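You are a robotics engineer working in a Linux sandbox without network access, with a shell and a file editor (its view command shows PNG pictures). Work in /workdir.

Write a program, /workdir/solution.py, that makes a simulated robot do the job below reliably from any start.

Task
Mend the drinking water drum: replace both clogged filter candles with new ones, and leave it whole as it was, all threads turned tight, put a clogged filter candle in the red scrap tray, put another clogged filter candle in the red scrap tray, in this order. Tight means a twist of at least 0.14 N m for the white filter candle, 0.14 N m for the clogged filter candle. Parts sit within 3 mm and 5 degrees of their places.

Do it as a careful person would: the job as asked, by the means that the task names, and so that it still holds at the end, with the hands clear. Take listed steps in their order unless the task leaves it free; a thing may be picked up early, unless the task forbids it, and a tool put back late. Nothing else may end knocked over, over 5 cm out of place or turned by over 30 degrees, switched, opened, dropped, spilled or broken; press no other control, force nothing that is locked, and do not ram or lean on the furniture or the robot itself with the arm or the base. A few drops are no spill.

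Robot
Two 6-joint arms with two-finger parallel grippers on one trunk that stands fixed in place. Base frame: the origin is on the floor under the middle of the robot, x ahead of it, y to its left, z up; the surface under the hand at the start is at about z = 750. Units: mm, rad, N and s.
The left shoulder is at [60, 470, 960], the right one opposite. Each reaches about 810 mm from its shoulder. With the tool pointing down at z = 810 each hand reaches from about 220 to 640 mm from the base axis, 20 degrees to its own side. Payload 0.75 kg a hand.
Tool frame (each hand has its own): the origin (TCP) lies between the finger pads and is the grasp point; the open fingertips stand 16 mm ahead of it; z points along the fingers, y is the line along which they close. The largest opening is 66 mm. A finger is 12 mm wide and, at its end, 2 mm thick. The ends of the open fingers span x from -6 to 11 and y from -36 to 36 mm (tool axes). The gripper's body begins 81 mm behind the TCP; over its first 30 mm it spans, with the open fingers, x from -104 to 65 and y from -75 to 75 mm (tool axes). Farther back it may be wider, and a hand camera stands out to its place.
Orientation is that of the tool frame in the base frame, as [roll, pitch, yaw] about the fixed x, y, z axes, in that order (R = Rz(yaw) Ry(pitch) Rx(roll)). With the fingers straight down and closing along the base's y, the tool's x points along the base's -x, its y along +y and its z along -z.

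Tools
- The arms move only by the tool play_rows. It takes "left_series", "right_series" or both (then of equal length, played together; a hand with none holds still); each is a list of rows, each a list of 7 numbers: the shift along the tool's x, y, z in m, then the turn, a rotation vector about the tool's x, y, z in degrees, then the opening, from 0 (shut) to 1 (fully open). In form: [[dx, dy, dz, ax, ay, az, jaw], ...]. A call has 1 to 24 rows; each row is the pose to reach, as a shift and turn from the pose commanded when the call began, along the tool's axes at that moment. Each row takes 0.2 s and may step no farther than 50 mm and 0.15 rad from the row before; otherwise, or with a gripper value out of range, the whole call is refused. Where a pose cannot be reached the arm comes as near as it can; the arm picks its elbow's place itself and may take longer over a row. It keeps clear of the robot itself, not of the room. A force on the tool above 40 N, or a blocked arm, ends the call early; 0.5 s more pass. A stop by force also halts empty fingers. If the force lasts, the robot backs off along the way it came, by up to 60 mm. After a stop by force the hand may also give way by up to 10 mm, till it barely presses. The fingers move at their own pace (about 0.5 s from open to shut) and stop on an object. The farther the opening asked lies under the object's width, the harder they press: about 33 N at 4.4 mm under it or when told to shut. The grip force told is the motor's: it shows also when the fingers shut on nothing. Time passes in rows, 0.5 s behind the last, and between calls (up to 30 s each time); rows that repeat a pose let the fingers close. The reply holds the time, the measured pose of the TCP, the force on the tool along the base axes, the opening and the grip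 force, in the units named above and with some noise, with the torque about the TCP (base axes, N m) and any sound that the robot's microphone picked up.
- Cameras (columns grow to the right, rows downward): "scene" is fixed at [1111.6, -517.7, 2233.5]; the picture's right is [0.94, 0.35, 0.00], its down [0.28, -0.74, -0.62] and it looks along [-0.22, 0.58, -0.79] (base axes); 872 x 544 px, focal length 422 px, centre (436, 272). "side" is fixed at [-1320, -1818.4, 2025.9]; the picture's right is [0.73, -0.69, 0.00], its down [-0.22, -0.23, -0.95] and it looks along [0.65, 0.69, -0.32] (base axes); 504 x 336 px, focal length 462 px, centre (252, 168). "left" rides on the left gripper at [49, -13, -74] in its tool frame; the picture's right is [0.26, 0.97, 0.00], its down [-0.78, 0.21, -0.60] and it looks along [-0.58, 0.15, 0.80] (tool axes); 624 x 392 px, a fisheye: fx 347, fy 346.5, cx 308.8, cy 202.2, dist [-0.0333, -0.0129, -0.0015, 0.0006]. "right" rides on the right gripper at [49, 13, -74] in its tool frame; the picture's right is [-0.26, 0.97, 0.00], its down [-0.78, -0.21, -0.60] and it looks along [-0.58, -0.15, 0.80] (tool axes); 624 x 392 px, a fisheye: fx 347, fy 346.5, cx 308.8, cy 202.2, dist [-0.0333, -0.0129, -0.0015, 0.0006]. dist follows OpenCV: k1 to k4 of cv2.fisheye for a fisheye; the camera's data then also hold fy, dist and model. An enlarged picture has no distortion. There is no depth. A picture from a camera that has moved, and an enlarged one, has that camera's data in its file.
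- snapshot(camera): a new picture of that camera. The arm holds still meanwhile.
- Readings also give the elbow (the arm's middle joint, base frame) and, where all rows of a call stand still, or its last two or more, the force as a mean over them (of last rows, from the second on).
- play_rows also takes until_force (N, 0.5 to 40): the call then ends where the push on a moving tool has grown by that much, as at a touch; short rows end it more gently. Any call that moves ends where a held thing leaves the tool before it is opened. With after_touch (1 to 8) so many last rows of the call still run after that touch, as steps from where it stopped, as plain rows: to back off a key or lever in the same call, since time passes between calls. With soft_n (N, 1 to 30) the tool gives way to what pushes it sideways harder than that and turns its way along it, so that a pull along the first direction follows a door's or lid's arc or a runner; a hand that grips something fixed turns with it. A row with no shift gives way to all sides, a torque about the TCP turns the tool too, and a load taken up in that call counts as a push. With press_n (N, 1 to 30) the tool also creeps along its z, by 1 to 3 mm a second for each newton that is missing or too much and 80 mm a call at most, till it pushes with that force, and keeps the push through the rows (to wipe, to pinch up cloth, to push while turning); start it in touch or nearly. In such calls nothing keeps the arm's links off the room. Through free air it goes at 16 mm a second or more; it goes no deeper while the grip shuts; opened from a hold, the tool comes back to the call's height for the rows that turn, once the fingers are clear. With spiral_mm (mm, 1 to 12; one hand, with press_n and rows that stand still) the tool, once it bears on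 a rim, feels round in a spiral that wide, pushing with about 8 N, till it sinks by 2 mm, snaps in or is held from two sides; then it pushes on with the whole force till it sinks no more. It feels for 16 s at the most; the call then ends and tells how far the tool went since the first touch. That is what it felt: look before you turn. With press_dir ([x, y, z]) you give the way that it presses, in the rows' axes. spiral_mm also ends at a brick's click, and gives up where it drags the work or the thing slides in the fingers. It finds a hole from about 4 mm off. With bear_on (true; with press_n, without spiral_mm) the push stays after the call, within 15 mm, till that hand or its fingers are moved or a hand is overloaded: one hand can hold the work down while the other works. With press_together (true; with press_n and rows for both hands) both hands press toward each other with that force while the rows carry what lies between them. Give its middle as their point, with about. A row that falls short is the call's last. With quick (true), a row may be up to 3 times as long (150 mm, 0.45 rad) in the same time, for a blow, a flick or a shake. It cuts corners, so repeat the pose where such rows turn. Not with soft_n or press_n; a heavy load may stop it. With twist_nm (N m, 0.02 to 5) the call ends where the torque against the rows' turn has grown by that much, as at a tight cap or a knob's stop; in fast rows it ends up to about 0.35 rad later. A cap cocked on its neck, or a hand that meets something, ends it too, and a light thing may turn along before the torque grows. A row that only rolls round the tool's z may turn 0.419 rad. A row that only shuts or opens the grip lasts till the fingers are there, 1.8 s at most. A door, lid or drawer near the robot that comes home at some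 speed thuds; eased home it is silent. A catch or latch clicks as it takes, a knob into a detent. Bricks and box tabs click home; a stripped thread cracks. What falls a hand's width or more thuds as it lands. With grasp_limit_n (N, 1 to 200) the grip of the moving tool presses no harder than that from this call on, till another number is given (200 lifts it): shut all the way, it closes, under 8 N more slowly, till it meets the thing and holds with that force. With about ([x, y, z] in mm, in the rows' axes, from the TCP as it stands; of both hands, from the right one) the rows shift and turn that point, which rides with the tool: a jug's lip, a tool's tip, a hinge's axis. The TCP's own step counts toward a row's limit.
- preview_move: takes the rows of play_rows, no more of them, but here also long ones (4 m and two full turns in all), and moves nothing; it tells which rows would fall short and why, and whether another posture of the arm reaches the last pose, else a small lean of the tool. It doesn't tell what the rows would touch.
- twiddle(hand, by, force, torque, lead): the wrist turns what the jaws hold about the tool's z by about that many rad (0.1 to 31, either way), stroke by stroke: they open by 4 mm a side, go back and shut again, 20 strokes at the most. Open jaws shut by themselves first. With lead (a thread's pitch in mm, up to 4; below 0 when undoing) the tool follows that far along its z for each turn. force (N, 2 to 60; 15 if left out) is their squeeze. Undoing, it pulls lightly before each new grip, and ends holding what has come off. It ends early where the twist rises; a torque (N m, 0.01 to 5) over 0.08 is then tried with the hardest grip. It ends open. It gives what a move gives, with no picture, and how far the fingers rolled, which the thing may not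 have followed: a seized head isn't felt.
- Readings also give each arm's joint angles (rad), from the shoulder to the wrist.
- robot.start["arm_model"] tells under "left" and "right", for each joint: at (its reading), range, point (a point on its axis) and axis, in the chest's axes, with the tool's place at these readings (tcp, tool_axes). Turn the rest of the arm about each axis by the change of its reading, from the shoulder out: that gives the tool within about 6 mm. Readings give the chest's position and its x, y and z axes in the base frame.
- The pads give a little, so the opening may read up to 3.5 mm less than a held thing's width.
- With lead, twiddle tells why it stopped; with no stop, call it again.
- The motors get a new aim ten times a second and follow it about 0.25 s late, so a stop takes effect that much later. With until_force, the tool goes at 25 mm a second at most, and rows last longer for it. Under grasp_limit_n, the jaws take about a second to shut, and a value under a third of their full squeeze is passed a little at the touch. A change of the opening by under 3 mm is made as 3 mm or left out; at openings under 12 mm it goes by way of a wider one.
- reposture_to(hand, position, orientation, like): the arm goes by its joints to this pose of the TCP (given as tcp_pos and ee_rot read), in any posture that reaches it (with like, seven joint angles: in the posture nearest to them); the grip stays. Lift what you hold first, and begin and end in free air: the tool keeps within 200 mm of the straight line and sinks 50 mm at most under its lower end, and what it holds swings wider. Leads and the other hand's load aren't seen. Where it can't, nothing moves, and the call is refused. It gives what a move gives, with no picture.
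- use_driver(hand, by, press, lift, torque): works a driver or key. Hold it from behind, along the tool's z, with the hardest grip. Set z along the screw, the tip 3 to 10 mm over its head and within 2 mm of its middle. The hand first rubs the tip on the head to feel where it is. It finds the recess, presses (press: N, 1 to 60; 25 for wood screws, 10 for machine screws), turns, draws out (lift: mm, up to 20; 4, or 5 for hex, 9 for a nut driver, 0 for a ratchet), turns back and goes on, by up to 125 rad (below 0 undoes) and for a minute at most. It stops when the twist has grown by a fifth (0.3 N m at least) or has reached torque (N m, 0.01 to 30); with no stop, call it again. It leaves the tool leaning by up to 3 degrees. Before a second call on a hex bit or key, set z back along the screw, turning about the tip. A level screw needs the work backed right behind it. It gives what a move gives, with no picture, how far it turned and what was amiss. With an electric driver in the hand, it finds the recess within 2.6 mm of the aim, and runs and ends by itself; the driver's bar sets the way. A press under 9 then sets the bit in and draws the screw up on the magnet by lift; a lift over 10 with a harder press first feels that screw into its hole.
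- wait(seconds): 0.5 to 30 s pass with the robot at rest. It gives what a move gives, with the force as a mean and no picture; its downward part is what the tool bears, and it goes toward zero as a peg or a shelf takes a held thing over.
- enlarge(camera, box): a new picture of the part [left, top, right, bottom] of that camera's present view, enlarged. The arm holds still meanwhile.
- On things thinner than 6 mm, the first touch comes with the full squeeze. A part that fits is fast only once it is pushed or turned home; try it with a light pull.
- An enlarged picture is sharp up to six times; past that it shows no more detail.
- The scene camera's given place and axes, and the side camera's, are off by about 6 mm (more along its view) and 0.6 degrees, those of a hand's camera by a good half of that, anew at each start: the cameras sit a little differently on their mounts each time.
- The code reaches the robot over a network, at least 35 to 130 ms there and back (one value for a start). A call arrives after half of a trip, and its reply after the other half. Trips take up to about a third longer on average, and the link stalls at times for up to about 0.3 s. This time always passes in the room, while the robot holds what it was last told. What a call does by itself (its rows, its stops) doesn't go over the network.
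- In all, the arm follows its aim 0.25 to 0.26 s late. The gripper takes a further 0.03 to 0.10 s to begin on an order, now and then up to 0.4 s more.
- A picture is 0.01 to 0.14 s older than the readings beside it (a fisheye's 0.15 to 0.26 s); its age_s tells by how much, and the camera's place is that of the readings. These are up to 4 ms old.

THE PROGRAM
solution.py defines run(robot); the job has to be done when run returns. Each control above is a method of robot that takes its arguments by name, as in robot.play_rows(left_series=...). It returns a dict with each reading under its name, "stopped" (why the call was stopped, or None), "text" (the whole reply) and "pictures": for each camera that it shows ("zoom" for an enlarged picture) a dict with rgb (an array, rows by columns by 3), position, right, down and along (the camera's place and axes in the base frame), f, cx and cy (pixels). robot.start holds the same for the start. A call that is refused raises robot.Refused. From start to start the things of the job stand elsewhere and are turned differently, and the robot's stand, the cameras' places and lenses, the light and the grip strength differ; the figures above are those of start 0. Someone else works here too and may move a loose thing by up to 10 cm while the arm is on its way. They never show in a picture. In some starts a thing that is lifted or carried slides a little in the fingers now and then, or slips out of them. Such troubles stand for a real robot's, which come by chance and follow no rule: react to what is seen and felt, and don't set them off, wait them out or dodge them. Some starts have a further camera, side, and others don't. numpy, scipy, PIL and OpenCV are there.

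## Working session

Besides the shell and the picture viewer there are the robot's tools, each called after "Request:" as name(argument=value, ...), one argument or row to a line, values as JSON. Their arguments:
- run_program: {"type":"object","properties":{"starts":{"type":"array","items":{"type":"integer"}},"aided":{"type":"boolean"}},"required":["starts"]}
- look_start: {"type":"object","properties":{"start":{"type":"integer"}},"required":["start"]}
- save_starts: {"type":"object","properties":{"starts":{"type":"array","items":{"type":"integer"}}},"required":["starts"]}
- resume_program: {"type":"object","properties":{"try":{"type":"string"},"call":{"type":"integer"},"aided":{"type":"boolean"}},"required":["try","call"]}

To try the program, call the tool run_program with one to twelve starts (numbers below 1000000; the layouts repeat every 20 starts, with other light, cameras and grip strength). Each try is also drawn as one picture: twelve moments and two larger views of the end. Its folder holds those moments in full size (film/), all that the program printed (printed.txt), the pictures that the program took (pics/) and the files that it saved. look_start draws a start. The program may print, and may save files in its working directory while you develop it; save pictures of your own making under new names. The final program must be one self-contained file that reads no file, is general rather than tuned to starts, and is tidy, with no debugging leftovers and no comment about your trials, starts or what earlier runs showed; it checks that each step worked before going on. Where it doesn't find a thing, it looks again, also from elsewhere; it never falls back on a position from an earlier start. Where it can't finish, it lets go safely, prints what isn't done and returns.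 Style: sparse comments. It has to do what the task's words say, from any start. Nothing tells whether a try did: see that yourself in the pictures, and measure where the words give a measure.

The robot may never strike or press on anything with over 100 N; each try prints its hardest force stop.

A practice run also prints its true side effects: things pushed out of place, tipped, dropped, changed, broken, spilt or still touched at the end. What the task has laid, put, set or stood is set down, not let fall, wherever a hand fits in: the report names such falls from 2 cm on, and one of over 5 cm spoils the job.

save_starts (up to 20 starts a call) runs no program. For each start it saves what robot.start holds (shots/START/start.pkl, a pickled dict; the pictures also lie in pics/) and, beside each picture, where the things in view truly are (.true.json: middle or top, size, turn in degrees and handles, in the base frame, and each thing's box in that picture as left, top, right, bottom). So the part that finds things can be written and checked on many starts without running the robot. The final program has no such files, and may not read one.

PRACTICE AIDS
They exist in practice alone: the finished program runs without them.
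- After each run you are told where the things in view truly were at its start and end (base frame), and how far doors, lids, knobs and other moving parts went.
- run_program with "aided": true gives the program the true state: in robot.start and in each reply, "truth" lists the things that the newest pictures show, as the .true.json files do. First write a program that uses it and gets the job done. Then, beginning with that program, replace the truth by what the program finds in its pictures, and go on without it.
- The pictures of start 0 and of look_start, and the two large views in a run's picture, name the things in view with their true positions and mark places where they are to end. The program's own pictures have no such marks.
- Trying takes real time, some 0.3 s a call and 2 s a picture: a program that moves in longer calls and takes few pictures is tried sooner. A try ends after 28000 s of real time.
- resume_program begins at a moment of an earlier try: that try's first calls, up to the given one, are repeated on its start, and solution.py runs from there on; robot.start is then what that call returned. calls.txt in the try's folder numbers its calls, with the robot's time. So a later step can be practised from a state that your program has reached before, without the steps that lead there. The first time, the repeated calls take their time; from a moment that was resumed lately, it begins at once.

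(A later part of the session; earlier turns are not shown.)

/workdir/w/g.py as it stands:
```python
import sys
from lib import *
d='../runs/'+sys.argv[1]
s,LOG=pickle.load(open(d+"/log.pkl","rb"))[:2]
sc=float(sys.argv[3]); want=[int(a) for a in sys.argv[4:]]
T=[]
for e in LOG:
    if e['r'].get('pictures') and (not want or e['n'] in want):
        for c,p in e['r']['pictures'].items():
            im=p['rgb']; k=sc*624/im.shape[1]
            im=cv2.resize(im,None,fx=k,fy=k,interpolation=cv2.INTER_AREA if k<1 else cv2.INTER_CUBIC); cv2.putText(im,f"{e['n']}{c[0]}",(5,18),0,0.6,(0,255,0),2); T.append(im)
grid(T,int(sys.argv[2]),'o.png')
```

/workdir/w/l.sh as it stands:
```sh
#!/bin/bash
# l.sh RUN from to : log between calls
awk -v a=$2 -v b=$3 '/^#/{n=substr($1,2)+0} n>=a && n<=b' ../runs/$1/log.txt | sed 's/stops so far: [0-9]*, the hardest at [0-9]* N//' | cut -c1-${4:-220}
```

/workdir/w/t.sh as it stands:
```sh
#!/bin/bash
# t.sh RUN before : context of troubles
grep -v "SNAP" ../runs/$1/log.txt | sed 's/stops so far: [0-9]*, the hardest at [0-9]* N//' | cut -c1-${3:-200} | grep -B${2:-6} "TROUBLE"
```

```bash
cd /workdir/w; ./t.sh 027_start110 9 210 | head -90
```

```text
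#184 t405.9 close_on.go r 24 [439.2, -410.7, 1019.6] q [-0.09  0.04  1.74  0.5   1.35  1.02] F [14.9, -0.3, 1.8] tw -0.07 w 66.0
#185 t406.9 close_on.go r 2 [436.5, -412.5, 1021.4] q [-0.1   0.03  1.74  0.51  1.36  1.04] F [10.5, 0.1, -0.3] tw -0.1 w 66.0
#186 t409.1 close_on.go r 8 [438.7, -414.3, 925.8] q [-0.11  0.28  1.75  0.52  1.36  1.04] F [1.7, -1.2, 3.6] tw 0.03 w 66.0
     track new0 0.89/95 [ 437.5 -384.2  828.5] tilt 0.3 err [2.5 0.8 2.5] moved [0.5 0.9 1.6] 
#188 t410.6 close_on.move r 4 [437.9, -396.6, 895.7] q [-0.06  0.33  1.8   0.53  1.26  1.  ] F [3.7, -1.2, 5.9] tw 0.02 w 66.0
     track new0 0.92/92 [ 438.1 -385.3  828.1] tilt 0.7 err [ 3.1 -0.3  2.1] moved [ 0.6 -1.1 -0.4] 
#190 t413.2 close_on.move r 9 [426.5, -355.1, 829.8] q [0.04 0.43 1.89 0.61 1.06 0.96] F [4.1, -1.1, 5.5] tw -0.01 w 66.0
#191 t414.4 close_on.grip r 2 [425.6, -355.1, 829.0] q [0.04 0.44 1.89 0.61 1.06 0.96] F [-0.2, -0.5, 4.4] tw -0.06 w 37.5
#192 t416.6 pick_up.move r 7 [422.1, -356.9, 878.1] q [0.04 0.33 1.86 0.55 1.18 1.08] F [-0.3, -1.1, 0.5] tw 0.0 w 0.0 heard: crash stopped in row 6 (right hand): the held thing left the tool; the commanded pos
!! TROUBLE the new candle slipped out of the right hand ['fit', 'put_in', 'fetch', 'fetch', 'pick_up', 'move', 'follow', 'play', 'ended', 'check_loads']
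--
#204 t488.3 look_at.go r 22 [403.9, -579.0, 1093.6] q [-0.3   0.19  1.23 -0.02  1.98 -0.29] F [-13.7, 4.8, -9.4] tw 0.02 w 57.8
     find new0 0.51/55 [ 434.4 -320.9  856.9] tilt 9.4 err [ -0.6 -25.9  30.9]
     track new0 0.53/56 [ 434.5 -320.   856.1] tilt 8.3 err [ -0.5 -25.   30.1] moved [ 0.1  0.9 -0.8] 
     track drum 0.00/0 [497.7 172.6 838. ] tilt 0.0 yaw 87.5 moved [0. 0. 0.] UNSURE
     gauge [437.9   7.8]
     plan [-0.28  0.5   2.03  1.18  1.37  0.57] [ 435. -319.  908.] [ 0.07  0.92 -0.38]
#206 t500.7 close_on.grip r 2 [404.7, -579.2, 1094.1] q [-0.3   0.19  1.23 -0.02  1.98 -0.29] F [0.5, -1.2, 2.1] tw -0.03 w 65.8
#207 t506.0 close_on.go r 23 [423.7, -385.9, 873.7] q [-0.28  0.51  2.02  1.16  1.39  0.57] F [3.0, -2.4, 4.8] tw -0.08 w 65.8
     track new0 0.83/75 [ 437.8 -295.7  829.1] tilt 0.2 err [ 2.8 -0.7  3.1] moved [  3.5  24.7 -26.9] 
!! TROUBLE the new candle has moved ['fit', 'put_in', 'fetch', 'fetch', 'pick_up', 'pick_up', 'close_on']
--
#243 t569.0 release.move r 8 [452.9, -121.3, 919.5] q [0.66 0.55 1.25 0.18 1.22 2.05] F [0.3, -0.3, -7.7] tw 0.0 w 57.2
#244 t574.7 park.go r 24 [332.4, -389.5, 1282.2] q [ 0.31 -0.46  1.38 -0.03  1.54 -0.01] F [5.6, 2.8, 6.0] tw 0.0 w 57.2
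     track new0 0.72/123 [451.3 -97.1 866.1] tilt 45.6 err [ 2.3 -1.1  1.1] moved [-1.7  1.9  0.4] 
     plan [0.67 0.49 0.95 0.02 1.48 0.18] [496. 123. 888.] [-0.   -0.02 -1.  ]
#246 t580.6 way_in.go l 16 [467.1, 146.8, 1104.8] q [0.66 0.36 0.95 0.02 1.48 0.19] F [9.6, -8.2, -2.0] tw 0.01 w 46.2
#247 t582.4 way_in.go l 6 [477.6, 140.6, 1037.9] q [0.66 0.49 0.95 0.01 1.5  0.2 ] F [-16.1, 12.2, -8.7] tw 0.03 w 46.2
#248 t583.3 way_in.move l 2 [485.3, 145.6, 1037.4] q [0.64 0.51 0.93 0.04 1.5  0.14] F [-22.3, 15.2, -12.8] tw -0.03 w 46.2
   DROP
#249 t584.7 way_in.grip l 2 [485.2, 146.4, 1037.4] q [0.64 0.51 0.93 0.04 1.51 0.14] F [-1.8, 1.7, -1.8] tw -0.01 w 57.2 heard: thud
!! TROUBLE the new candle slipped out of the left hand ['fit', 'put_in', 'way_in', 'check_loads']
--
     plan [ 0.66  0.73  0.87 -0.02  1.64  2.72] [476. 154. 956.] [-0.06  0.07 -1.  ]
#253 t616.6 fish_out.grip l 2 [331.2, 387.5, 1280.3] q [ 0.3  -0.47  1.4  -0.01  1.52  0.03] F [5.0, -1.7, 4.3] tw 0.0 w 57.2
#254 t622.2 fish_out.go l 24 [480.2, 206.6, 1047.5] q [ 0.57  0.44  1.   -0.02  1.62  2.05] F [-19.8, 13.3, -10.4] tw 0.02 w 57.2
#255 t625.0 fish_out.go l 11 [478.1, 153.6, 931.5] q [ 0.66  0.75  0.85 -0.03  1.66  2.73] F [-22.4, 17.2, -5.1] tw 0.04 w 57.2
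#256 t627.0 fish_out.move l 7 [475.7, 152.9, 871.3] q [ 0.66  0.77  1.01 -0.02  1.47  2.74] F [1.7, -0.5, 5.4] tw 0.03 w 57.2
     track new0 0.72/137 [454.3 183.9 805.1] tilt 89.1 err [ 4.3  1.9 -0.9] moved [-1.2  5.9  8.9] 
#258 t628.2 fish_out.grip l 2 [475.5, 152.9, 870.9] q [ 0.66  0.77  1.01 -0.02  1.47  2.74] F [-0.2, -0.1, 4.6] tw 0.03 w 57.2
#259 t631.2 fish_out.move l 12 [472.1, 154.7, 937.8] q [ 0.66  0.75  0.84 -0.01  1.7   2.72] F [-2.4, 2.5, -8.9] tw -0.02 w 57.2
#260 t632.5 fish_out.move l 4 [472.4, 156.2, 955.0] q [ 0.66  0.72  0.83 -0.02  1.71  2.71] F [-2.3, 1.5, -10.1] tw 0.04 w 57.2
!! TROUBLE the new candle has moved ['fit', 'put_in', 'fetch', 'fetch', 'fish_out']
--
#585 t1255.9 release.grip r 2 [525.7, -136.5, 782.4] q [ 0.62  0.72  1.54 -0.02  0.37  0.  ] F [-1.5, -0.6, 0.1] tw -0.02 w 65.5
#586 t1258.3 release.move r 9 [499.7, -158.0, 849.0] q [ 0.62  0.5   1.69 -0.05  0.43  0.03] F [13.1, 9.0, -7.0] tw -0.0 w 65.5
     track clogged1 0.87/117 [ 526.5 -141.6  784.5] tilt 89.0 err [1.5 0.4 1.5] moved [1.7 1.3 0.4] 
== fit [1] try 0 t1258.3
   SINK new1
     plan [ 0.72  0.69  1.19 -0.5   1.83 -0.74] [ 433. -335.  897.] [-0.07 -0.68 -0.73]
#588 t1263.3 close_on.go r 18 [441.6, -258.7, 971.9] q [ 0.73  0.56  1.18 -0.52  1.83 -0.77] F [-10.3, -11.3, -2.7] tw 0.02 w 65.5
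#589 t1265.0 close_on.go r 6 [440.9, -261.4, 921.5] q [ 0.73  0.7   1.17 -0.53  1.85 -0.75] F [-11.6, -11.9, 0.0] tw -0.04 w 65.5
     track new1 0.15/117 [ 438.3 -294.2  833. ] tilt 1.9 err [ -87.7 -392.2  -16. ] moved [1.4 0.5 5.5] UNSURE
!! TROUBLE the new candle was not seen at its place ['fit', 'put_in', 'fetch', 'fetch', 'pick_up', 'close_on', 'see']
--
     plan [1.2  0.73 0.87 0.02 0.8  1.06] [ 307. -164.  988.] [ 0.24 -0.64 -0.74]
#609 t1328.8 look_at.go l 11 [307.9, -161.4, 966.4] q [1.19 0.76 0.87 0.02 0.81 1.08] F [13.2, -31.0, 3.7] tw -0.01 w 57.8
     find new1 None
     plan [ 0.98 -0.02  1.76  0.    0.9  -0.26] [ 307.  100. 1037.] [ 0.27 -0.4  -0.88]
#611 t1334.5 look_at.go l 18 [309.9, 102.6, 1044.3] q [ 0.98 -0.03  1.74 -0.01  0.92 -0.27] F [8.7, -13.6, 2.7] tw -0.03 w 57.8
     find new1 None
     plan [ 1.34  0.33  1.28  0.    1.03 -0.26] [ 184.  -67. 1037.] [ 0.11 -0.47 -0.88]
#613 t1340.5 look_at.go l 11 [180.7, -64.4, 1035.6] q [ 1.35  0.33  1.28  0.01  1.04 -0.24] F [-4.3, 19.4, -7.8] tw -0.05 w 57.8
     find new1 None
!! TROUBLE the new candle cannot be found ['fit', 'put_in', 'fetch', 'seek']
--
     plan [1.2  0.73 0.87 0.02 0.8  1.06] [ 307. -164.  988.] [ 0.24 -0.64 -0.74]
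#632 t1403.0 look_at.go l 11 [308.7, -161.9, 961.3] q [1.19 0.77 0.86 0.02 0.82 1.07] F [12.5, -28.3, 1.7] tw 0.0 w 57.8
     find new1 None
     plan [ 0.98 -0.02  1.76  0.    0.9  -0.26] [ 307.  100. 1037.] [ 0.27 -0.4  -0.88]
#634 t1408.6 look_at.go l 18 [307.7, 102.8, 1044.5] q [ 0.98 -0.04  1.75 -0.01  0.92 -0.27] F [7.4, -13.8, 2.7] tw -0.02 w 57.8
     find new1 None
     plan [ 1.03  0.62  0.81  0.37  1.37 -1.08] [ 300.  -69. 1037.] [-0.13 -0.46 -0.88]
#636 t1416.4 look_at.go l 19 [294.4, -67.3, 1033.0] q [ 1.04  0.62  0.81  0.37  1.39 -1.08] F [-13.6, 23.7, -10.9] tw -0.01 w 57.8
     find new1 None
!! TROUBLE the new candle cannot be found ['fit', 'put_in', 'fetch', 'seek']
--
     plan [1.2  0.73 0.87 0.02 0.8  1.06] [ 307. -164.  988.] [ 0.24 -0.64 -0.74]
#656 t1482.2 look_at.go l 6 [309.1, -159.2, 958.9] q [1.19 0.77 0.87 0.02 0.82 1.06] F [11.0, -31.7, 3.0] tw 0.05 w 57.8
     find new1 None
     plan [ 0.98 -0.02  1.76  0.    0.9  -0.26] [ 307.  100. 1037.] [ 0.27 -0.4  -0.88]
#658 t1487.9 look_at.go l 18 [307.5, 105.0, 1042.4] q [ 0.98 -0.04  1.76 -0.    0.92 -0.27] F [4.7, -8.4, -1.1] tw -0.04 w 57.8
     find new1 None
     plan [ 1.03  0.62  0.81  0.37  1.37 -1.08] [ 300.  -69. 1037.] [-0.13 -0.46 -0.88]
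#660 t1495.2 look_at.go l 19 [301.6, -67.1, 1036.4] q [ 1.03  0.63  0.79  0.37  1.39 -1.08] F [-15.3, 24.1, -10.7] tw 0.02 w 57.8
     find new1 None
!! TROUBLE the new candle cannot be found ['fit', 'put_in', 'fetch', 'seek']
--
#682 t1570.2 look_at.go l 24 [346.2, -147.8, 957.0] q [1.13 0.79 0.83 0.05 0.83 0.14] F [14.2, -29.1, 2.4] tw -0.0 w 57.8
#683 t1573.4 look_at.go l 13 [305.5, -161.8, 960.2] q [1.2  0.77 0.87 0.02 0.81 1.07] F [10.7, -28.7, 1.3] tw 0.08 w 57.8
```

```bash
cd /workdir/w; ./t.sh 027_start75 7 210 | head -70; ./t.sh 027_start102 7 210 | head -70
```

```text
     track new0 0.85/97 [ 377.4 -389.6  827.5] tilt 0.1 err [-7.6 -4.6  1.5] moved [-0.4  1.3  0.2] 
#195 t406.6 close_on.move r 4 [394.5, -403.4, 900.3] q [-0.13  0.15  2.08  0.65  1.12  0.9 ] F [1.5, -2.1, 5.9] tw -0.05 w 66.0
#196 t407.6 close_on.move r 2 [392.9, -401.0, 899.4] q [-0.12  0.15  2.08  0.65  1.13  0.93] F [1.0, -0.6, 3.5] tw -0.06 w 66.0
     track new0 0.88/97 [ 376.9 -390.4  827.5] tilt 0.2 err [-8.1 -5.4  1.5] moved [-0.4 -0.7  0.1] 
#198 t410.2 close_on.move r 9 [383.6, -360.3, 831.2] q [0.   0.29 2.17 0.77 0.9  0.84] F [0.4, -1.1, 6.5] tw -0.07 w 66.0
#199 t411.9 close_on.grip r 2 [383.7, -360.0, 830.9] q [0.   0.29 2.17 0.78 0.9  0.84] F [1.2, -1.6, 7.0] tw -0.05 w 37.5
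#200 t413.9 pick_up.move r 7 [381.5, -358.6, 885.4] q [0.01 0.15 2.12 0.68 1.04 1.02] F [0.8, -0.2, -12.0] tw 0.0 w 37.5
!! TROUBLE the new candle has slid deep between the fingers ['fit', 'put_in', 'fetch', 'fetch', 'pick_up', 'move', 'follow', 'play', 'ended', 'check_loads']
--
     track new0 0.81/130 [ 394.8 -101.1  864.4] tilt 30.8 err [-4.2 -5.1  1.4] moved [-0.4  1.6 -0.4] 
     plan [ 0.73  0.5   0.93 -0.    1.49  0.55] [476.  97. 888.] [ 0.01 -0.01 -1.  ]
#250 t518.6 way_in.go l 15 [440.1, 143.1, 1169.8] q [ 0.72  0.25  0.93 -0.02  1.49  0.61] F [8.1, -7.7, 0.7] tw 0.02 w 45.6
#251 t520.8 way_in.go l 8 [463.6, 121.5, 1031.4] q [ 0.71  0.5   0.95 -0.    1.49  0.61] F [-10.3, 8.3, -5.2] tw -0.02 w 45.6
#252 t522.0 way_in.move l 3 [468.7, 108.7, 1037.5] q [ 0.73  0.55  0.86 -0.01  1.52  0.61] F [-19.4, 17.6, -11.4] tw 0.02 w 45.6
   DROP
#253 t523.0 way_in.grip l 2 [468.7, 108.5, 1037.6] q [ 0.73  0.55  0.86 -0.01  1.52  0.61] F [-7.5, 6.3, -2.6] tw 0.05 w 57.6 heard: thud
!! TROUBLE the new candle slipped out of the left hand ['fit', 'put_in', 'way_in', 'check_loads']
--
#256 t542.3 park.go l 19 [336.9, 390.0, 1282.0] q [ 0.28 -0.47  1.4   0.01  1.5   0.06] F [6.5, -1.6, 8.4] tw 0.01 w 57.6
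     plan [ 1.03  1.05  1.07 -0.84  2.11 -0.79] [ 386. -265.  901.] [ 0.17 -0.96 -0.22]
#257 t545.0 close_on.grip r 2 [334.2, -378.8, 1294.0] q [ 0.3  -0.48  1.39  0.04  1.47 -0.07] F [1.9, 0.6, 0.8] tw 0.05 w 66.0
#258 t551.0 close_on.go r 24 [392.8, -191.4, 969.7] q [ 0.98  0.71  1.1  -0.73  2.02 -0.8 ] F [-10.1, -17.2, -0.5] tw -0.03 w 66.0
#259 t552.6 close_on.go r 5 [382.8, -177.5, 948.2] q [ 1.03  0.8   1.06 -0.79  2.07 -0.85] F [-9.1, -18.2, 0.4] tw -0.04 w 66.0
#260 t554.8 close_on.go r 8 [373.1, -192.1, 846.9] q [ 1.03  1.05  1.07 -0.8   2.07 -0.82] F [-1.4, -3.1, 3.1] tw -0.03 w 66.0
     track new0 0.78/71 [ 376.5 -298.9  828.1] tilt 0.4 err [-8.5 -3.9  2.1] moved [ -9.6 -37.9 -21. ] 
!! TROUBLE the new candle has moved ['fit', 'put_in', 'fetch', 'fetch', 'pick_up', 'pick_up', 'close_on']
--
#277 t591.5 hand_over.press r 2 [403.0, -55.5, 904.9] q [0.69 0.6  1.3  0.6  1.16 1.51] F [0.7, 1.3, 0.1] tw -0.01 w 44.4
     track new0 0.09/134 [393.1 -60.2 906.9] tilt 31.5 err [-11.9   4.8  31.9] moved [-0.2 -1.5 -0.7] UNSURE
     find new0 None
     plan [ 0.99  0.32  1.45  0.05  0.75 -0.08] [383. -41. 942.] [ 0.29 -0.5  -0.81]
#279 t602.1 close_on.grip l 2 [333.3, 391.7, 1283.2] q [ 0.28 -0.48  1.41  0.    1.5   0.06] F [-0.8, 0.0, -5.6] tw 0.02 w 65.7
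#280 t607.2 close_on.go l 22 [363.2, 3.1, 996.4] q [ 0.98  0.32  1.46  0.04  0.76 -0.05] F [-3.4, 7.3, 1.4] tw 0.02 w 65.7
     track new0 0.62/72 [401.3 -69.4 878.1] tilt 11.5 err [-3.7 -4.4  4.1] moved [  8.8 -11.2 -28.5] 
!! TROUBLE the new candle has moved ['fit', 'put_in', 'fetch', 'fetch', 'hand_over', 'close_on']
--
     track new0 0.78/132 [471.5  99.3 872.9] tilt 0.2 err [-3.5 -4.7  1.9] moved [-0. -0. -0.] 
     gauge [ 1.  22.1]
#405 t801.3 put_in.move l 6 [479.4, 106.1, 906.4] q [ 0.74  0.79  0.87 -0.07  1.48  2.2 ] F [14.2, -13.8, 15.4] tw 0.09 w 45.6
     track drum 0.83/149 [474.3 149.3 839.9] tilt 0.1 yaw 87.4 err [-2.7 -4.7  1.9] moved [-0.2 -0.1  1.9] 
     track new0 0.73/124 [475.6  98.3 864.4] tilt 5.7 err [-4.4 -5.7  2.4] moved [0.6 2.9 0.6] 
     gauge [ 7.9 14. ]
#407 t804.6 put_in.move l 11 [462.0, 119.3, 1046.0] q [ 0.72  0.49  0.93 -0.01  1.51  2.21] F [14.2, -12.9, 2.3] tw 0.06 w 45.6
!! TROUBLE the new candle does not find its socket ['fit', 'put_in']
--
     track new0 0.71/87 [467.5  98.3 871.5] tilt 0.4 err [-3.5 -6.7  2.5] moved [-0.1  0.2 -0. ] 
     gauge [ 2.9 20.9]
#522 t915.8 put_in.move l 6 [478.6, 109.5, 906.7] q [0.6  0.64 1.16 0.32 1.2  1.97] F [5.8, -6.1, 12.0] tw 0.03 w 45.6
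     track drum 0.77/190 [471.1 151.  839.5] tilt 0.2 yaw 87.9 err [-4.9 -5.   1.5] moved [-1.2  0.8  1.5] 
     track new0 0.80/86 [472.9  93.5 863.4] tilt 1.8 err [-4.1 -6.5  1.4] moved [-0.1 -0.2  0. ] 
     gauge [10.5 13. ]
#524 t919.1 put_in.move l 11 [462.4, 123.7, 1042.7] q [0.69 0.45 1.02 0.04 1.42 2.18] F [0.2, 0.2, -10.6] tw 0.05 w 45.6
!! TROUBLE the new candle does not find its socket ['fit', 'put_in']
--
     track new0 0.82/109 [468.4 100.4 871.6] tilt 0.4 err [-4.6 -6.6  1.6] moved [ 0.  0. -0.] 
     gauge [ 1.4 19.8]
#642 t1068.8 put_in.move l 6 [477.4, 106.4, 906.5] q [0.66 0.68 1.07 0.16 1.28 2.07] F [10.0, -8.0, 12.3] tw 0.01 w 45.6
     track drum 0.81/170 [471.7 149.  839.1] tilt 0.1 yaw 87.8 err [-4.3 -7.   1.1] moved [-0.2 -0.4  1.1] 
     track new0 0.84/108 [472.8  94.9 864.2] tilt 1.2 err [-4.2 -6.1  2.2] moved [-0.   0.3 -0. ] 
     gauge [ 6.3 14.2]
#644 t1072.0 put_in.move l 11 [443.4, 137.7, 1037.2] q [0.69 0.2  1.47 0.09 1.   2.13] F [15.8, -11.9, 3.6] tw -0.04 w 45.6
!! TROUBLE the new candle does not find its socket ['fit', 'put_in']
#175 t401.1 close_on.go r 11 [444.1, -316.1, 925.3] q [0.09 0.27 1.83 0.71 1.16 1.19] F [-4.0, -0.7, 3.2] tw 0.01 w 66.0
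     track new0 0.85/96 [ 426.5 -287.3  826.8] tilt 0.1 err [-8.5 -2.3  0.8] moved [-1.2  0.2 -0.2] 
#177 t402.7 close_on.move r 4 [439.3, -298.7, 895.7] q [0.13 0.32 1.86 0.74 1.09 1.14] F [-3.4, -0.8, 3.1] tw -0.08 w 66.0
     track new0 0.92/90 [ 425.8 -287.7  826.2] tilt 0.4 err [-9.2 -2.7  0.2] moved [-0.8 -0.4 -0.6] 
#179 t405.3 close_on.move r 9 [431.2, -252.7, 832.2] q [0.26 0.45 1.9  0.85 0.89 1.08] F [2.5, -1.9, 5.0] tw -0.05 w 66.0
#180 t407.0 close_on.grip r 2 [431.5, -252.4, 832.1] q [0.25 0.45 1.9  0.86 0.89 1.08] F [-4.4, -1.6, 5.7] tw -0.03 w 36.3
#181 t409.0 pick_up.move r 7 [429.5, -252.3, 887.0] q [0.26 0.34 1.86 0.77 1.01 1.24] F [-0.8, 1.0, -9.4] tw 0.05 w 36.3
!! TROUBLE the new candle has slid deep between the fingers ['fit', 'put_in', 'fetch', 'fetch', 'pick_up', 'move', 'follow', 'play', 'ended', 'check_loads']
--
     track new0 0.65/127 [485.  -37.6 864.4] tilt 45.0 err [-7.  -0.6  1.4] moved [ 1.1  0.9 -2.2] 
     plan [ 0.53  0.56  0.8  -0.    1.67  0.28] [522. 201. 889.] [-0.    0.01 -1.  ]
#226 t500.3 way_in.go l 19 [508.8, 213.3, 1100.2] q [ 0.54  0.46  0.8  -0.05  1.66  0.22] F [-2.9, 0.5, -10.8] tw 0.0 w 45.6
#227 t501.9 way_in.go l 5 [522.0, 209.8, 1042.4] q [ 0.54  0.58  0.79 -0.06  1.66  0.22] F [-24.1, 13.3, -12.8] tw 0.03 w 45.6
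#228 t502.8 way_in.move l 2 [525.9, 207.9, 1042.7] q [ 0.54  0.6   0.74 -0.06  1.68  0.19] F [-22.7, 14.5, -13.9] tw -0.02 w 45.6
   DROP
#229 t504.0 way_in.grip l 2 [526.4, 208.4, 1043.0] q [ 0.54  0.6   0.74 -0.07  1.68  0.19] F [-17.9, 11.3, -9.8] tw 0.02 w 57.7 heard: thud
!! TROUBLE the new candle slipped out of the left hand ['fit', 'put_in', 'way_in', 'check_loads']
--
#240 t578.6 fish_out.move l 7 [518.1, 234.2, 873.0] q [ 0.57  0.86  0.87 -0.25  1.66  2.98] F [6.8, -3.6, 5.3] tw 0.05 w 57.7
     track new0 0.76/139 [480.9 268.  807.7] tilt 88.7 err [-5.1 -1.   1.7] moved [-0.4  2.   1.1] 
#242 t580.2 fish_out.move l 4 [519.8, 232.2, 860.8] q [ 0.56  0.86  0.92 -0.23  1.59  2.97] F [13.0, -9.3, 17.6] tw 0.35 w 57.7
#243 t581.4 fish_out.move l 3 [520.2, 232.5, 861.7] q [ 0.57  0.85  0.92 -0.24  1.59  2.98] F [11.2, -9.8, 30.1] tw 0.6 w 57.7
#244 t582.8 fish_out.move l 3 [519.8, 232.9, 862.7] q [ 0.57  0.85  0.93 -0.24  1.59  2.98] F [-10.8, 6.7, -1.9] tw 0.08 w 57.7  stopped in row 3 (left hand): the force on the tool passed its limit at 40 N (the
#245 t583.8 fish_out.grip l 2 [520.0, 233.1, 862.9] q [ 0.57  0.85  0.92 -0.24  1.59  2.98] F [-9.3, 6.2, -2.1] tw 0.05 w 57.7 
#246 t587.4 fish_out.move l 15 [516.7, 253.3, 964.4] q [ 0.55  0.78  0.73 -0.29  1.89  2.9 ] F [-4.0, 2.5, -9.0] tw -0.03 w 57.7 
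!! TROUBLE the left arm was stopped ['fit', 'put_in', 'fetch', 'fetch', 'fish_out', 'move', 'follow', 'play', 'ended']
--
#254 t638.1 fish_out.go l 15 [505.0, 245.8, 941.6] q [ 0.58  0.82  0.76 -0.31  1.9   2.9 ] F [-25.2, 17.6, -5.0] tw 0.06 w 57.7 
#255 t640.1 fish_out.move l 7 [503.2, 244.7, 875.3] q [ 0.58  0.85  0.92 -0.28  1.71  2.95] F [6.2, -4.9, 5.3] tw -0.04 w 57.7 
     track new0 0.78/117 [480.4 266.9 807.5] tilt 88.8 err [-5.6 -2.1  1.5] moved [ 0.2 -3.4 -0.5] 
#257 t641.7 fish_out.move l 4 [506.9, 241.6, 866.3] q [ 0.58  0.86  0.92 -0.28  1.67  2.92] F [13.7, -5.5, 25.9] tw 0.81 w 57.7 
#258 t643.0 fish_out.move l 4 [507.8, 240.7, 866.5] q [ 0.58  0.85  0.93 -0.28  1.67  2.91] F [-3.2, 1.7, 0.6] tw 0.1 w 57.7  stopped in row 4 (left hand): the force on the tool passed its limit at 43 N (the re
#259 t644.0 fish_out.grip l 2 [507.8, 240.7, 866.6] q [ 0.58  0.85  0.93 -0.28  1.67  2.91] F [-4.1, 2.3, 0.2] tw 0.14 w 57.7 
#260 t647.4 fish_out.move l 14 [499.5, 257.9, 964.6] q [ 0.57  0.76  0.78 -0.31  1.94  2.87] F [-4.1, 2.8, -7.9] tw 0.0 w 57.7 
!! TROUBLE the left arm was stopped ['fit', 'put_in', 'fetch', 'fetch', 'fish_out', 'move', 'follow', 'play', 'ended']
--
     plan [ 0.53  0.24  1.49  0.43  1.11 -1.27] [ 442. -162. 1015.] [ 0.08  0.48 -0.88]
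#283 t748.7 look_at.go r 13 [449.8, -157.7, 1025.4] q [ 0.52  0.23  1.48  0.46  1.09 -1.25] F [13.5, 8.6, 1.5] tw -0.06 w 57.7 
     find new0 None
     plan [1.39 0.58 0.81 0.05 1.22 1.24] [ 160.  130. 1061.] [ 0.05  0.51 -0.86]
#285 t761.0 look_at.go r 24 [208.8, 116.9, 1060.6] q [1.29 0.55 0.87 0.1  1.19 0.98] F [-5.8, -21.2, -8.4] tw -0.01 w 57.7 
#286 t763.0 look_at.go r 7 [163.2, 137.7, 1064.1] q [1.38 0.58 0.8  0.06 1.2  1.25] F [-1.8, -16.0, -4.8] tw -0.01 w 57.7 
     find new0 None
!! TROUBLE the new candle cannot be found ['fit', 'put_in', 'fetch', 'seek']
--
#301 t821.8 fish_out.move l 3 [520.3, 231.3, 857.3] q [ 0.56  0.93  0.8  -0.2   1.7   2.85] F [-4.7, -0.7, 11.8] tw 0.21 w 57.7 
#302 t822.8 fish_out.move l 2 [520.2, 231.6, 857.3] q [ 0.56  0.93  0.8  -0.2   1.7   2.85] F [-19.6, 7.5, 15.6] tw 0.24 w 57.7 
#303 t824.0 fish_out.move l 3 [520.1, 232.0, 857.1] q [ 0.56  0.94  0.79 -0.2   1.71  2.85] F [-22.0, 6.7, 21.1] tw 0.23 w 57.7 
#304 t825.1 fish_out.move l 2 [520.4, 231.3, 857.6] q [ 0.56  0.93  0.79 -0.2   1.71  2.85] F [-13.3, 8.0, -0.8] tw 0.07 w 57.7  stopped in row 2 (left hand): the force on the tool passed its limit at 40 N (the
#305 t826.0 fish_out.grip l 2 [520.6, 231.4, 857.8] q [ 0.56  0.93  0.79 -0.21  1.71  2.85] F [-11.0, 6.7, -1.8] tw 0.05 w 57.7 
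#306 t829.6 fish_out.move l 15 [518.3, 260.4, 952.6] q [ 0.52  0.89  0.58 -0.26  2.01  2.78] F [-28.6, 15.4, -7.0] tw -0.02 w 57.7 
#307 t831.0 fish_out.move l 4 [511.7, 243.8, 978.4] q [ 0.54  0.85  0.55 -0.23  2.03  2.77] F [-4.9, 4.1, -8.9] tw -0.07 w 57.7 
!! TROUBLE the left arm was stopped ['fit', 'put_in', 'fetch', 'fetch', 'fish_out', 'move', 'follow', 'play', 'ended']
--
#319 t899.4 fish_out.move l 7 [507.8, 239.6, 873.2] q [ 0.58  0.87  0.87 -0.26  1.72  2.97] F [7.6, -3.8, 5.3] tw 0.04 w 57.7 
     track new0 0.77/122 [479.8 266.7 807.4] tilt 88.7 err [-5.2 -2.3  1.4] moved [0.1 0.3 2.6] 
#321 t901.0 fish_out.move l 4 [510.7, 237.2, 864.1] q [ 0.57  0.86  0.91 -0.25  1.66  2.96] F [11.4, -4.0, 22.0] tw 0.44 w 57.7 
#322 t902.2 fish_out.move l 3 [509.9, 237.7, 864.3] q [ 0.57  0.86  0.91 -0.25  1.66  2.97] F [-2.6, 3.6, 30.9] tw 0.63 w 57.7 
#323 t903.5 fish_out.move l 3 [510.0, 237.5, 865.2] q [ 0.58  0.86  0.91 -0.26  1.66  2.97] F [-11.8, 7.5, -1.6] tw 0.08 w 57.7  stopped in row 3 (left hand): the force on the tool passed its limit at 44 N (the
#324 t904.4 fish_out.grip l 2 [510.1, 237.5, 865.4] q [ 0.58  0.86  0.91 -0.26  1.66  2.97] F [-10.1, 7.4, -1.9] tw 0.07 w 57.7 
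#325 t907.8 fish_out.move l 14 [505.5, 258.3, 964.4] q [ 0.56  0.78  0.75 -0.31  1.93  2.89] F [-7.3, 4.6, -8.6] tw -0.04 w 57.7 
!! TROUBLE the left arm was stopped ['fit', 'put_in', 'fetch', 'fetch', 'fish_out', 'move', 'follow', 'play', 'ended']
```

```bash
cd /workdir/w; cat t50.py; ./l.sh 027_start102 229 246 200; ./l.sh 027_start75 253 257 200; python3 g.py 027_start102 3 1 231 233 235 237 241 256
```

```text
from r import *
name=sys.argv[1]; R=Run(name); T=[]
for n in map(int,sys.argv[2:]):
    v=R.view(n); fits=[]
    for e in R.EV:
        if e['n']==n and e['T'] is not None:
            f=Fit(v,R.T[e['tag']],e['T']); f.support=e['support']; fits.append(f)
    T.append(show(v,fits))
grid(T,3,'o.png')
#229 t504.0 way_in.grip l 2 [526.4, 208.4, 1043.0] q [ 0.54  0.6   0.74 -0.07  1.68  0.19] F [-17.9, 11.3, -9.8] tw 0.02 w 57.7 heard: thud
!! TROUBLE the new candle slipped out of the left hand ['fit', 'put_in', 'way_in', 'check_loads']
== fit [0] try 2 t504.0
     plan [ 0.61  0.37  1.21 -0.    1.55  0.32] [ 443.  207. 1013.] [ 0.01  0.   -1.  ]
#230 t508.2 look_at.go l 11 [449.3, 205.3, 1008.3] q [ 0.62  0.38  1.22 -0.05  1.52  0.27] F [15.7, -9.9, 3.3] tw -0.0 w 57.7
#231 SNAP l seek.look_at drum[699,433,780]y-90t0 whit[435,-195,826]y-90t0 whit[486,269,806]y53t92 clog[529,305,849]y-91t0 clog[465,18,783]y150t92 DRUM[528,255,838]y-91t0
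     find new0 None
     plan [0.63 0.15 1.59 0.03 1.03 1.67] [ 438.  187. 1011.] [ 0.28 -0.24 -0.93]
#232 t527.1 look_at.go l 17 [443.3, 184.6, 1011.8] q [ 0.64  0.16  1.58 -0.01  1.02  1.6 ] F [14.3, -9.9, 3.9] tw 0.04 w 57.7
#233 SNAP l seek.look_at drum[699,433,780]y-90t0 whit[435,-195,826]y-90t0 whit[486,269,806]y53t92 clog[529,305,849]y-91t0 clog[465,18,783]y150t92 DRUM[528,255,838]y-91t0
     find new0 None
     plan [ 0.28  0.06  1.44 -0.    1.64  0.38] [ 423.  368. 1078.] [ 0.  0. -1.]
#234 t541.1 look_at.go l 16 [429.9, 373.6, 1078.5] q [ 0.29  0.07  1.43 -0.06  1.62  0.29] F [-3.6, -1.0, -9.0] tw -0.04 w 57.7
#235 SNAP l seek.look_at drum[699,433,780]y-90t0 whit[435,-195,826]y-90t0 whit[486,269,806]y53t92 clog[529,305,849]y-91t0 clog[465,18,783]y150t92 DRUM[528,255,838]y-91t0
     find new0 0.66/50 [481.1 266.2 806.8] tilt 89.4 err [-4.9 -2.8  0.8]
     track new0 0.65/50 [481.3 266.1 806.5] tilt 89.1 err [-4.7 -2.9  0.5] moved [ 0.3 -0.1 -0.4] 
     track drum 0.64/221 [524.  251.5 839.2] tilt 0.1 yaw 88.9 err [-4.  -3.5  1.2] moved [ 0.7 -1.   1.2] 
     gauge [30.4 18.8]
#236 t553.3 park.go l 12 [341.8, 389.3, 1281.3] q [ 0.31 -0.46  1.4  -0.04  1.49 -0.08] F [-0.3, -3.3, -5.0] tw -0.03 w 57.7
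     plan [ 0.56  0.83  0.69 -0.21  1.88  2.99] [508. 246. 964.] [-0.12  0.31 -0.94]
#237 t567.4 fish_out.grip l 2 [341.1, 390.1, 1285.2] q [ 0.31 -0.46  1.4  -0.04  1.48 -0.08] F [2.4, -1.5, 0.4] tw -0.04 w 57.7
#238 t573.0 fish_out.go l 24 [495.0, 289.1, 1108.6] q [ 0.47  0.34  0.96 -0.18  1.72  1.81] F [-18.9, 10.5, -14.0] tw 0.01 w 57.7
#239 t576.6 fish_out.go l 15 [519.9, 235.0, 942.1] q [ 0.57  0.83  0.69 -0.26  1.85  2.94] F [-25.8, 17.2, -6.7] tw 0.07 w 57.7
#240 t578.6 fish_out.move l 7 [518.1, 234.2, 873.0] q [ 0.57  0.86  0.87 -0.25  1.66  2.98] F [6.8, -3.6, 5.3] tw 0.05 w 57.7
#241 SNAP l fish_out.see drum[699,433,780]y-90t0 whit[435,-195,826]y-90t0 whit[486,269,806]y53t92 clog[529,305,849]y-91t0 DRUM[528,255,838]y-91t0 filt[846,44,892]y-90t0
     track new0 0.76/139 [480.9 268.  807.7] tilt 88.7 err [-5.1 -1.   1.7] moved [-0.4  2.   1.1] 
#242 t580.2 fish_out.move l 4 [519.8, 232.2, 860.8] q [ 0.56  0.86  0.92 -0.23  1.59  2.97] F [13.0, -9.3, 17.6] tw 0.35 w 57.7
#243 t581.4 fish_out.move l 3 [520.2, 232.5, 861.7] q [ 0.57  0.85  0.92 -0.24  1.59  2.98] F [11.2, -9.8, 30.1] tw 0.6 w 57.7
#244 t582.8 fish_out.move l 3 [519.8, 232.9, 862.7] q [ 0.57  0.85  0.93 -0.24  1.59  2.98] F [-10.8, 6.7, -1.9] tw 0.08 w 57.7  stopped in row 3 (left hand): the force on the tool passed its limit at
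#245 t583.8 fish_out.grip l 2 [520.0, 233.1, 862.9] q [ 0.57  0.85  0.92 -0.24  1.59  2.98] F [-9.3, 6.2, -2.1] tw 0.05 w 57.7 
#246 t587.4 fish_out.move l 15 [516.7, 253.3, 964.4] q [ 0.55  0.78  0.73 -0.29  1.89  2.9 ] F [-4.0, 2.5, -9.0] tw -0.03 w 57.7 
!! TROUBLE the left arm was stopped ['fit', 'put_in', 'fetch', 'fetch', 'fish_out', 'move', 'follow', 'play', 'ended']
== fit [0] try 3 t587.4
     plan [0.42 0.49 0.93 0.12 1.94 0.24] [ 459.  268. 1049.] [-0.24 -0.01 -0.97]
#253 t523.0 way_in.grip l 2 [468.7, 108.5, 1037.6] q [ 0.73  0.55  0.86 -0.01  1.52  0.61] F [-7.5, 6.3, -2.6] tw 0.05 w 57.6 heard: thud
!! TROUBLE the new candle slipped out of the left hand ['fit', 'put_in', 'way_in', 'check_loads']
== fit [0] try 2 t523.0
     plan [ 0.66  0.45  1.09  0.    1.6  -0.84] [ 443.  171. 1013.] [ 0. -0. -1.]
#254 t528.5 look_at.go l 17 [446.9, 181.2, 1006.2] q [ 0.65  0.46  1.1  -0.02  1.6  -0.8 ] F [16.0, -12.6, 2.8] tw -0.06 w 57.6
#255 SNAP l seek.look_at drum[653,331,780]y-90t0 whit[385,-295,826]y-90t0 whit[429,165,806]y34t92 clog[478,204,849]y-91t0 clog[458,-37,783]y141t92 DRUM[478,154,838]y-91t0 filt[796,-56,892]y-90t0
     find new0 0.57/47 [ 386.4 -261.1  849.7] tilt 18.1 err [ 1.4 33.9 23.7]
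     track new0 0.57/46 [ 386.  -262.1  849.2] tilt 17.6 err [ 1.  32.9 23.2] moved [-0.3 -1.  -0.5] 
     track drum 0.81/269 [475.3 144.9 839.5] tilt 0.2 yaw 88.8 err [-2.7 -9.1  1.5] moved [-0.  -2.2  1.5] 
     gauge [386.5   0.9]
#256 t542.3 park.go l 19 [336.9, 390.0, 1282.0] q [ 0.28 -0.47  1.4   0.01  1.5   0.06] F [6.5, -1.6, 8.4] tw 0.01 w 57.6
     plan [ 1.03  1.05  1.07 -0.84  2.11 -0.79] [ 386. -265.  901.] [ 0.17 -0.96 -0.22]
#257 t545.0 close_on.grip r 2 [334.2, -378.8, 1294.0] q [ 0.3  -0.48  1.39  0.04  1.47 -0.07] F [1.9, 0.6, 0.8] tw 0.05 w 66.0
```

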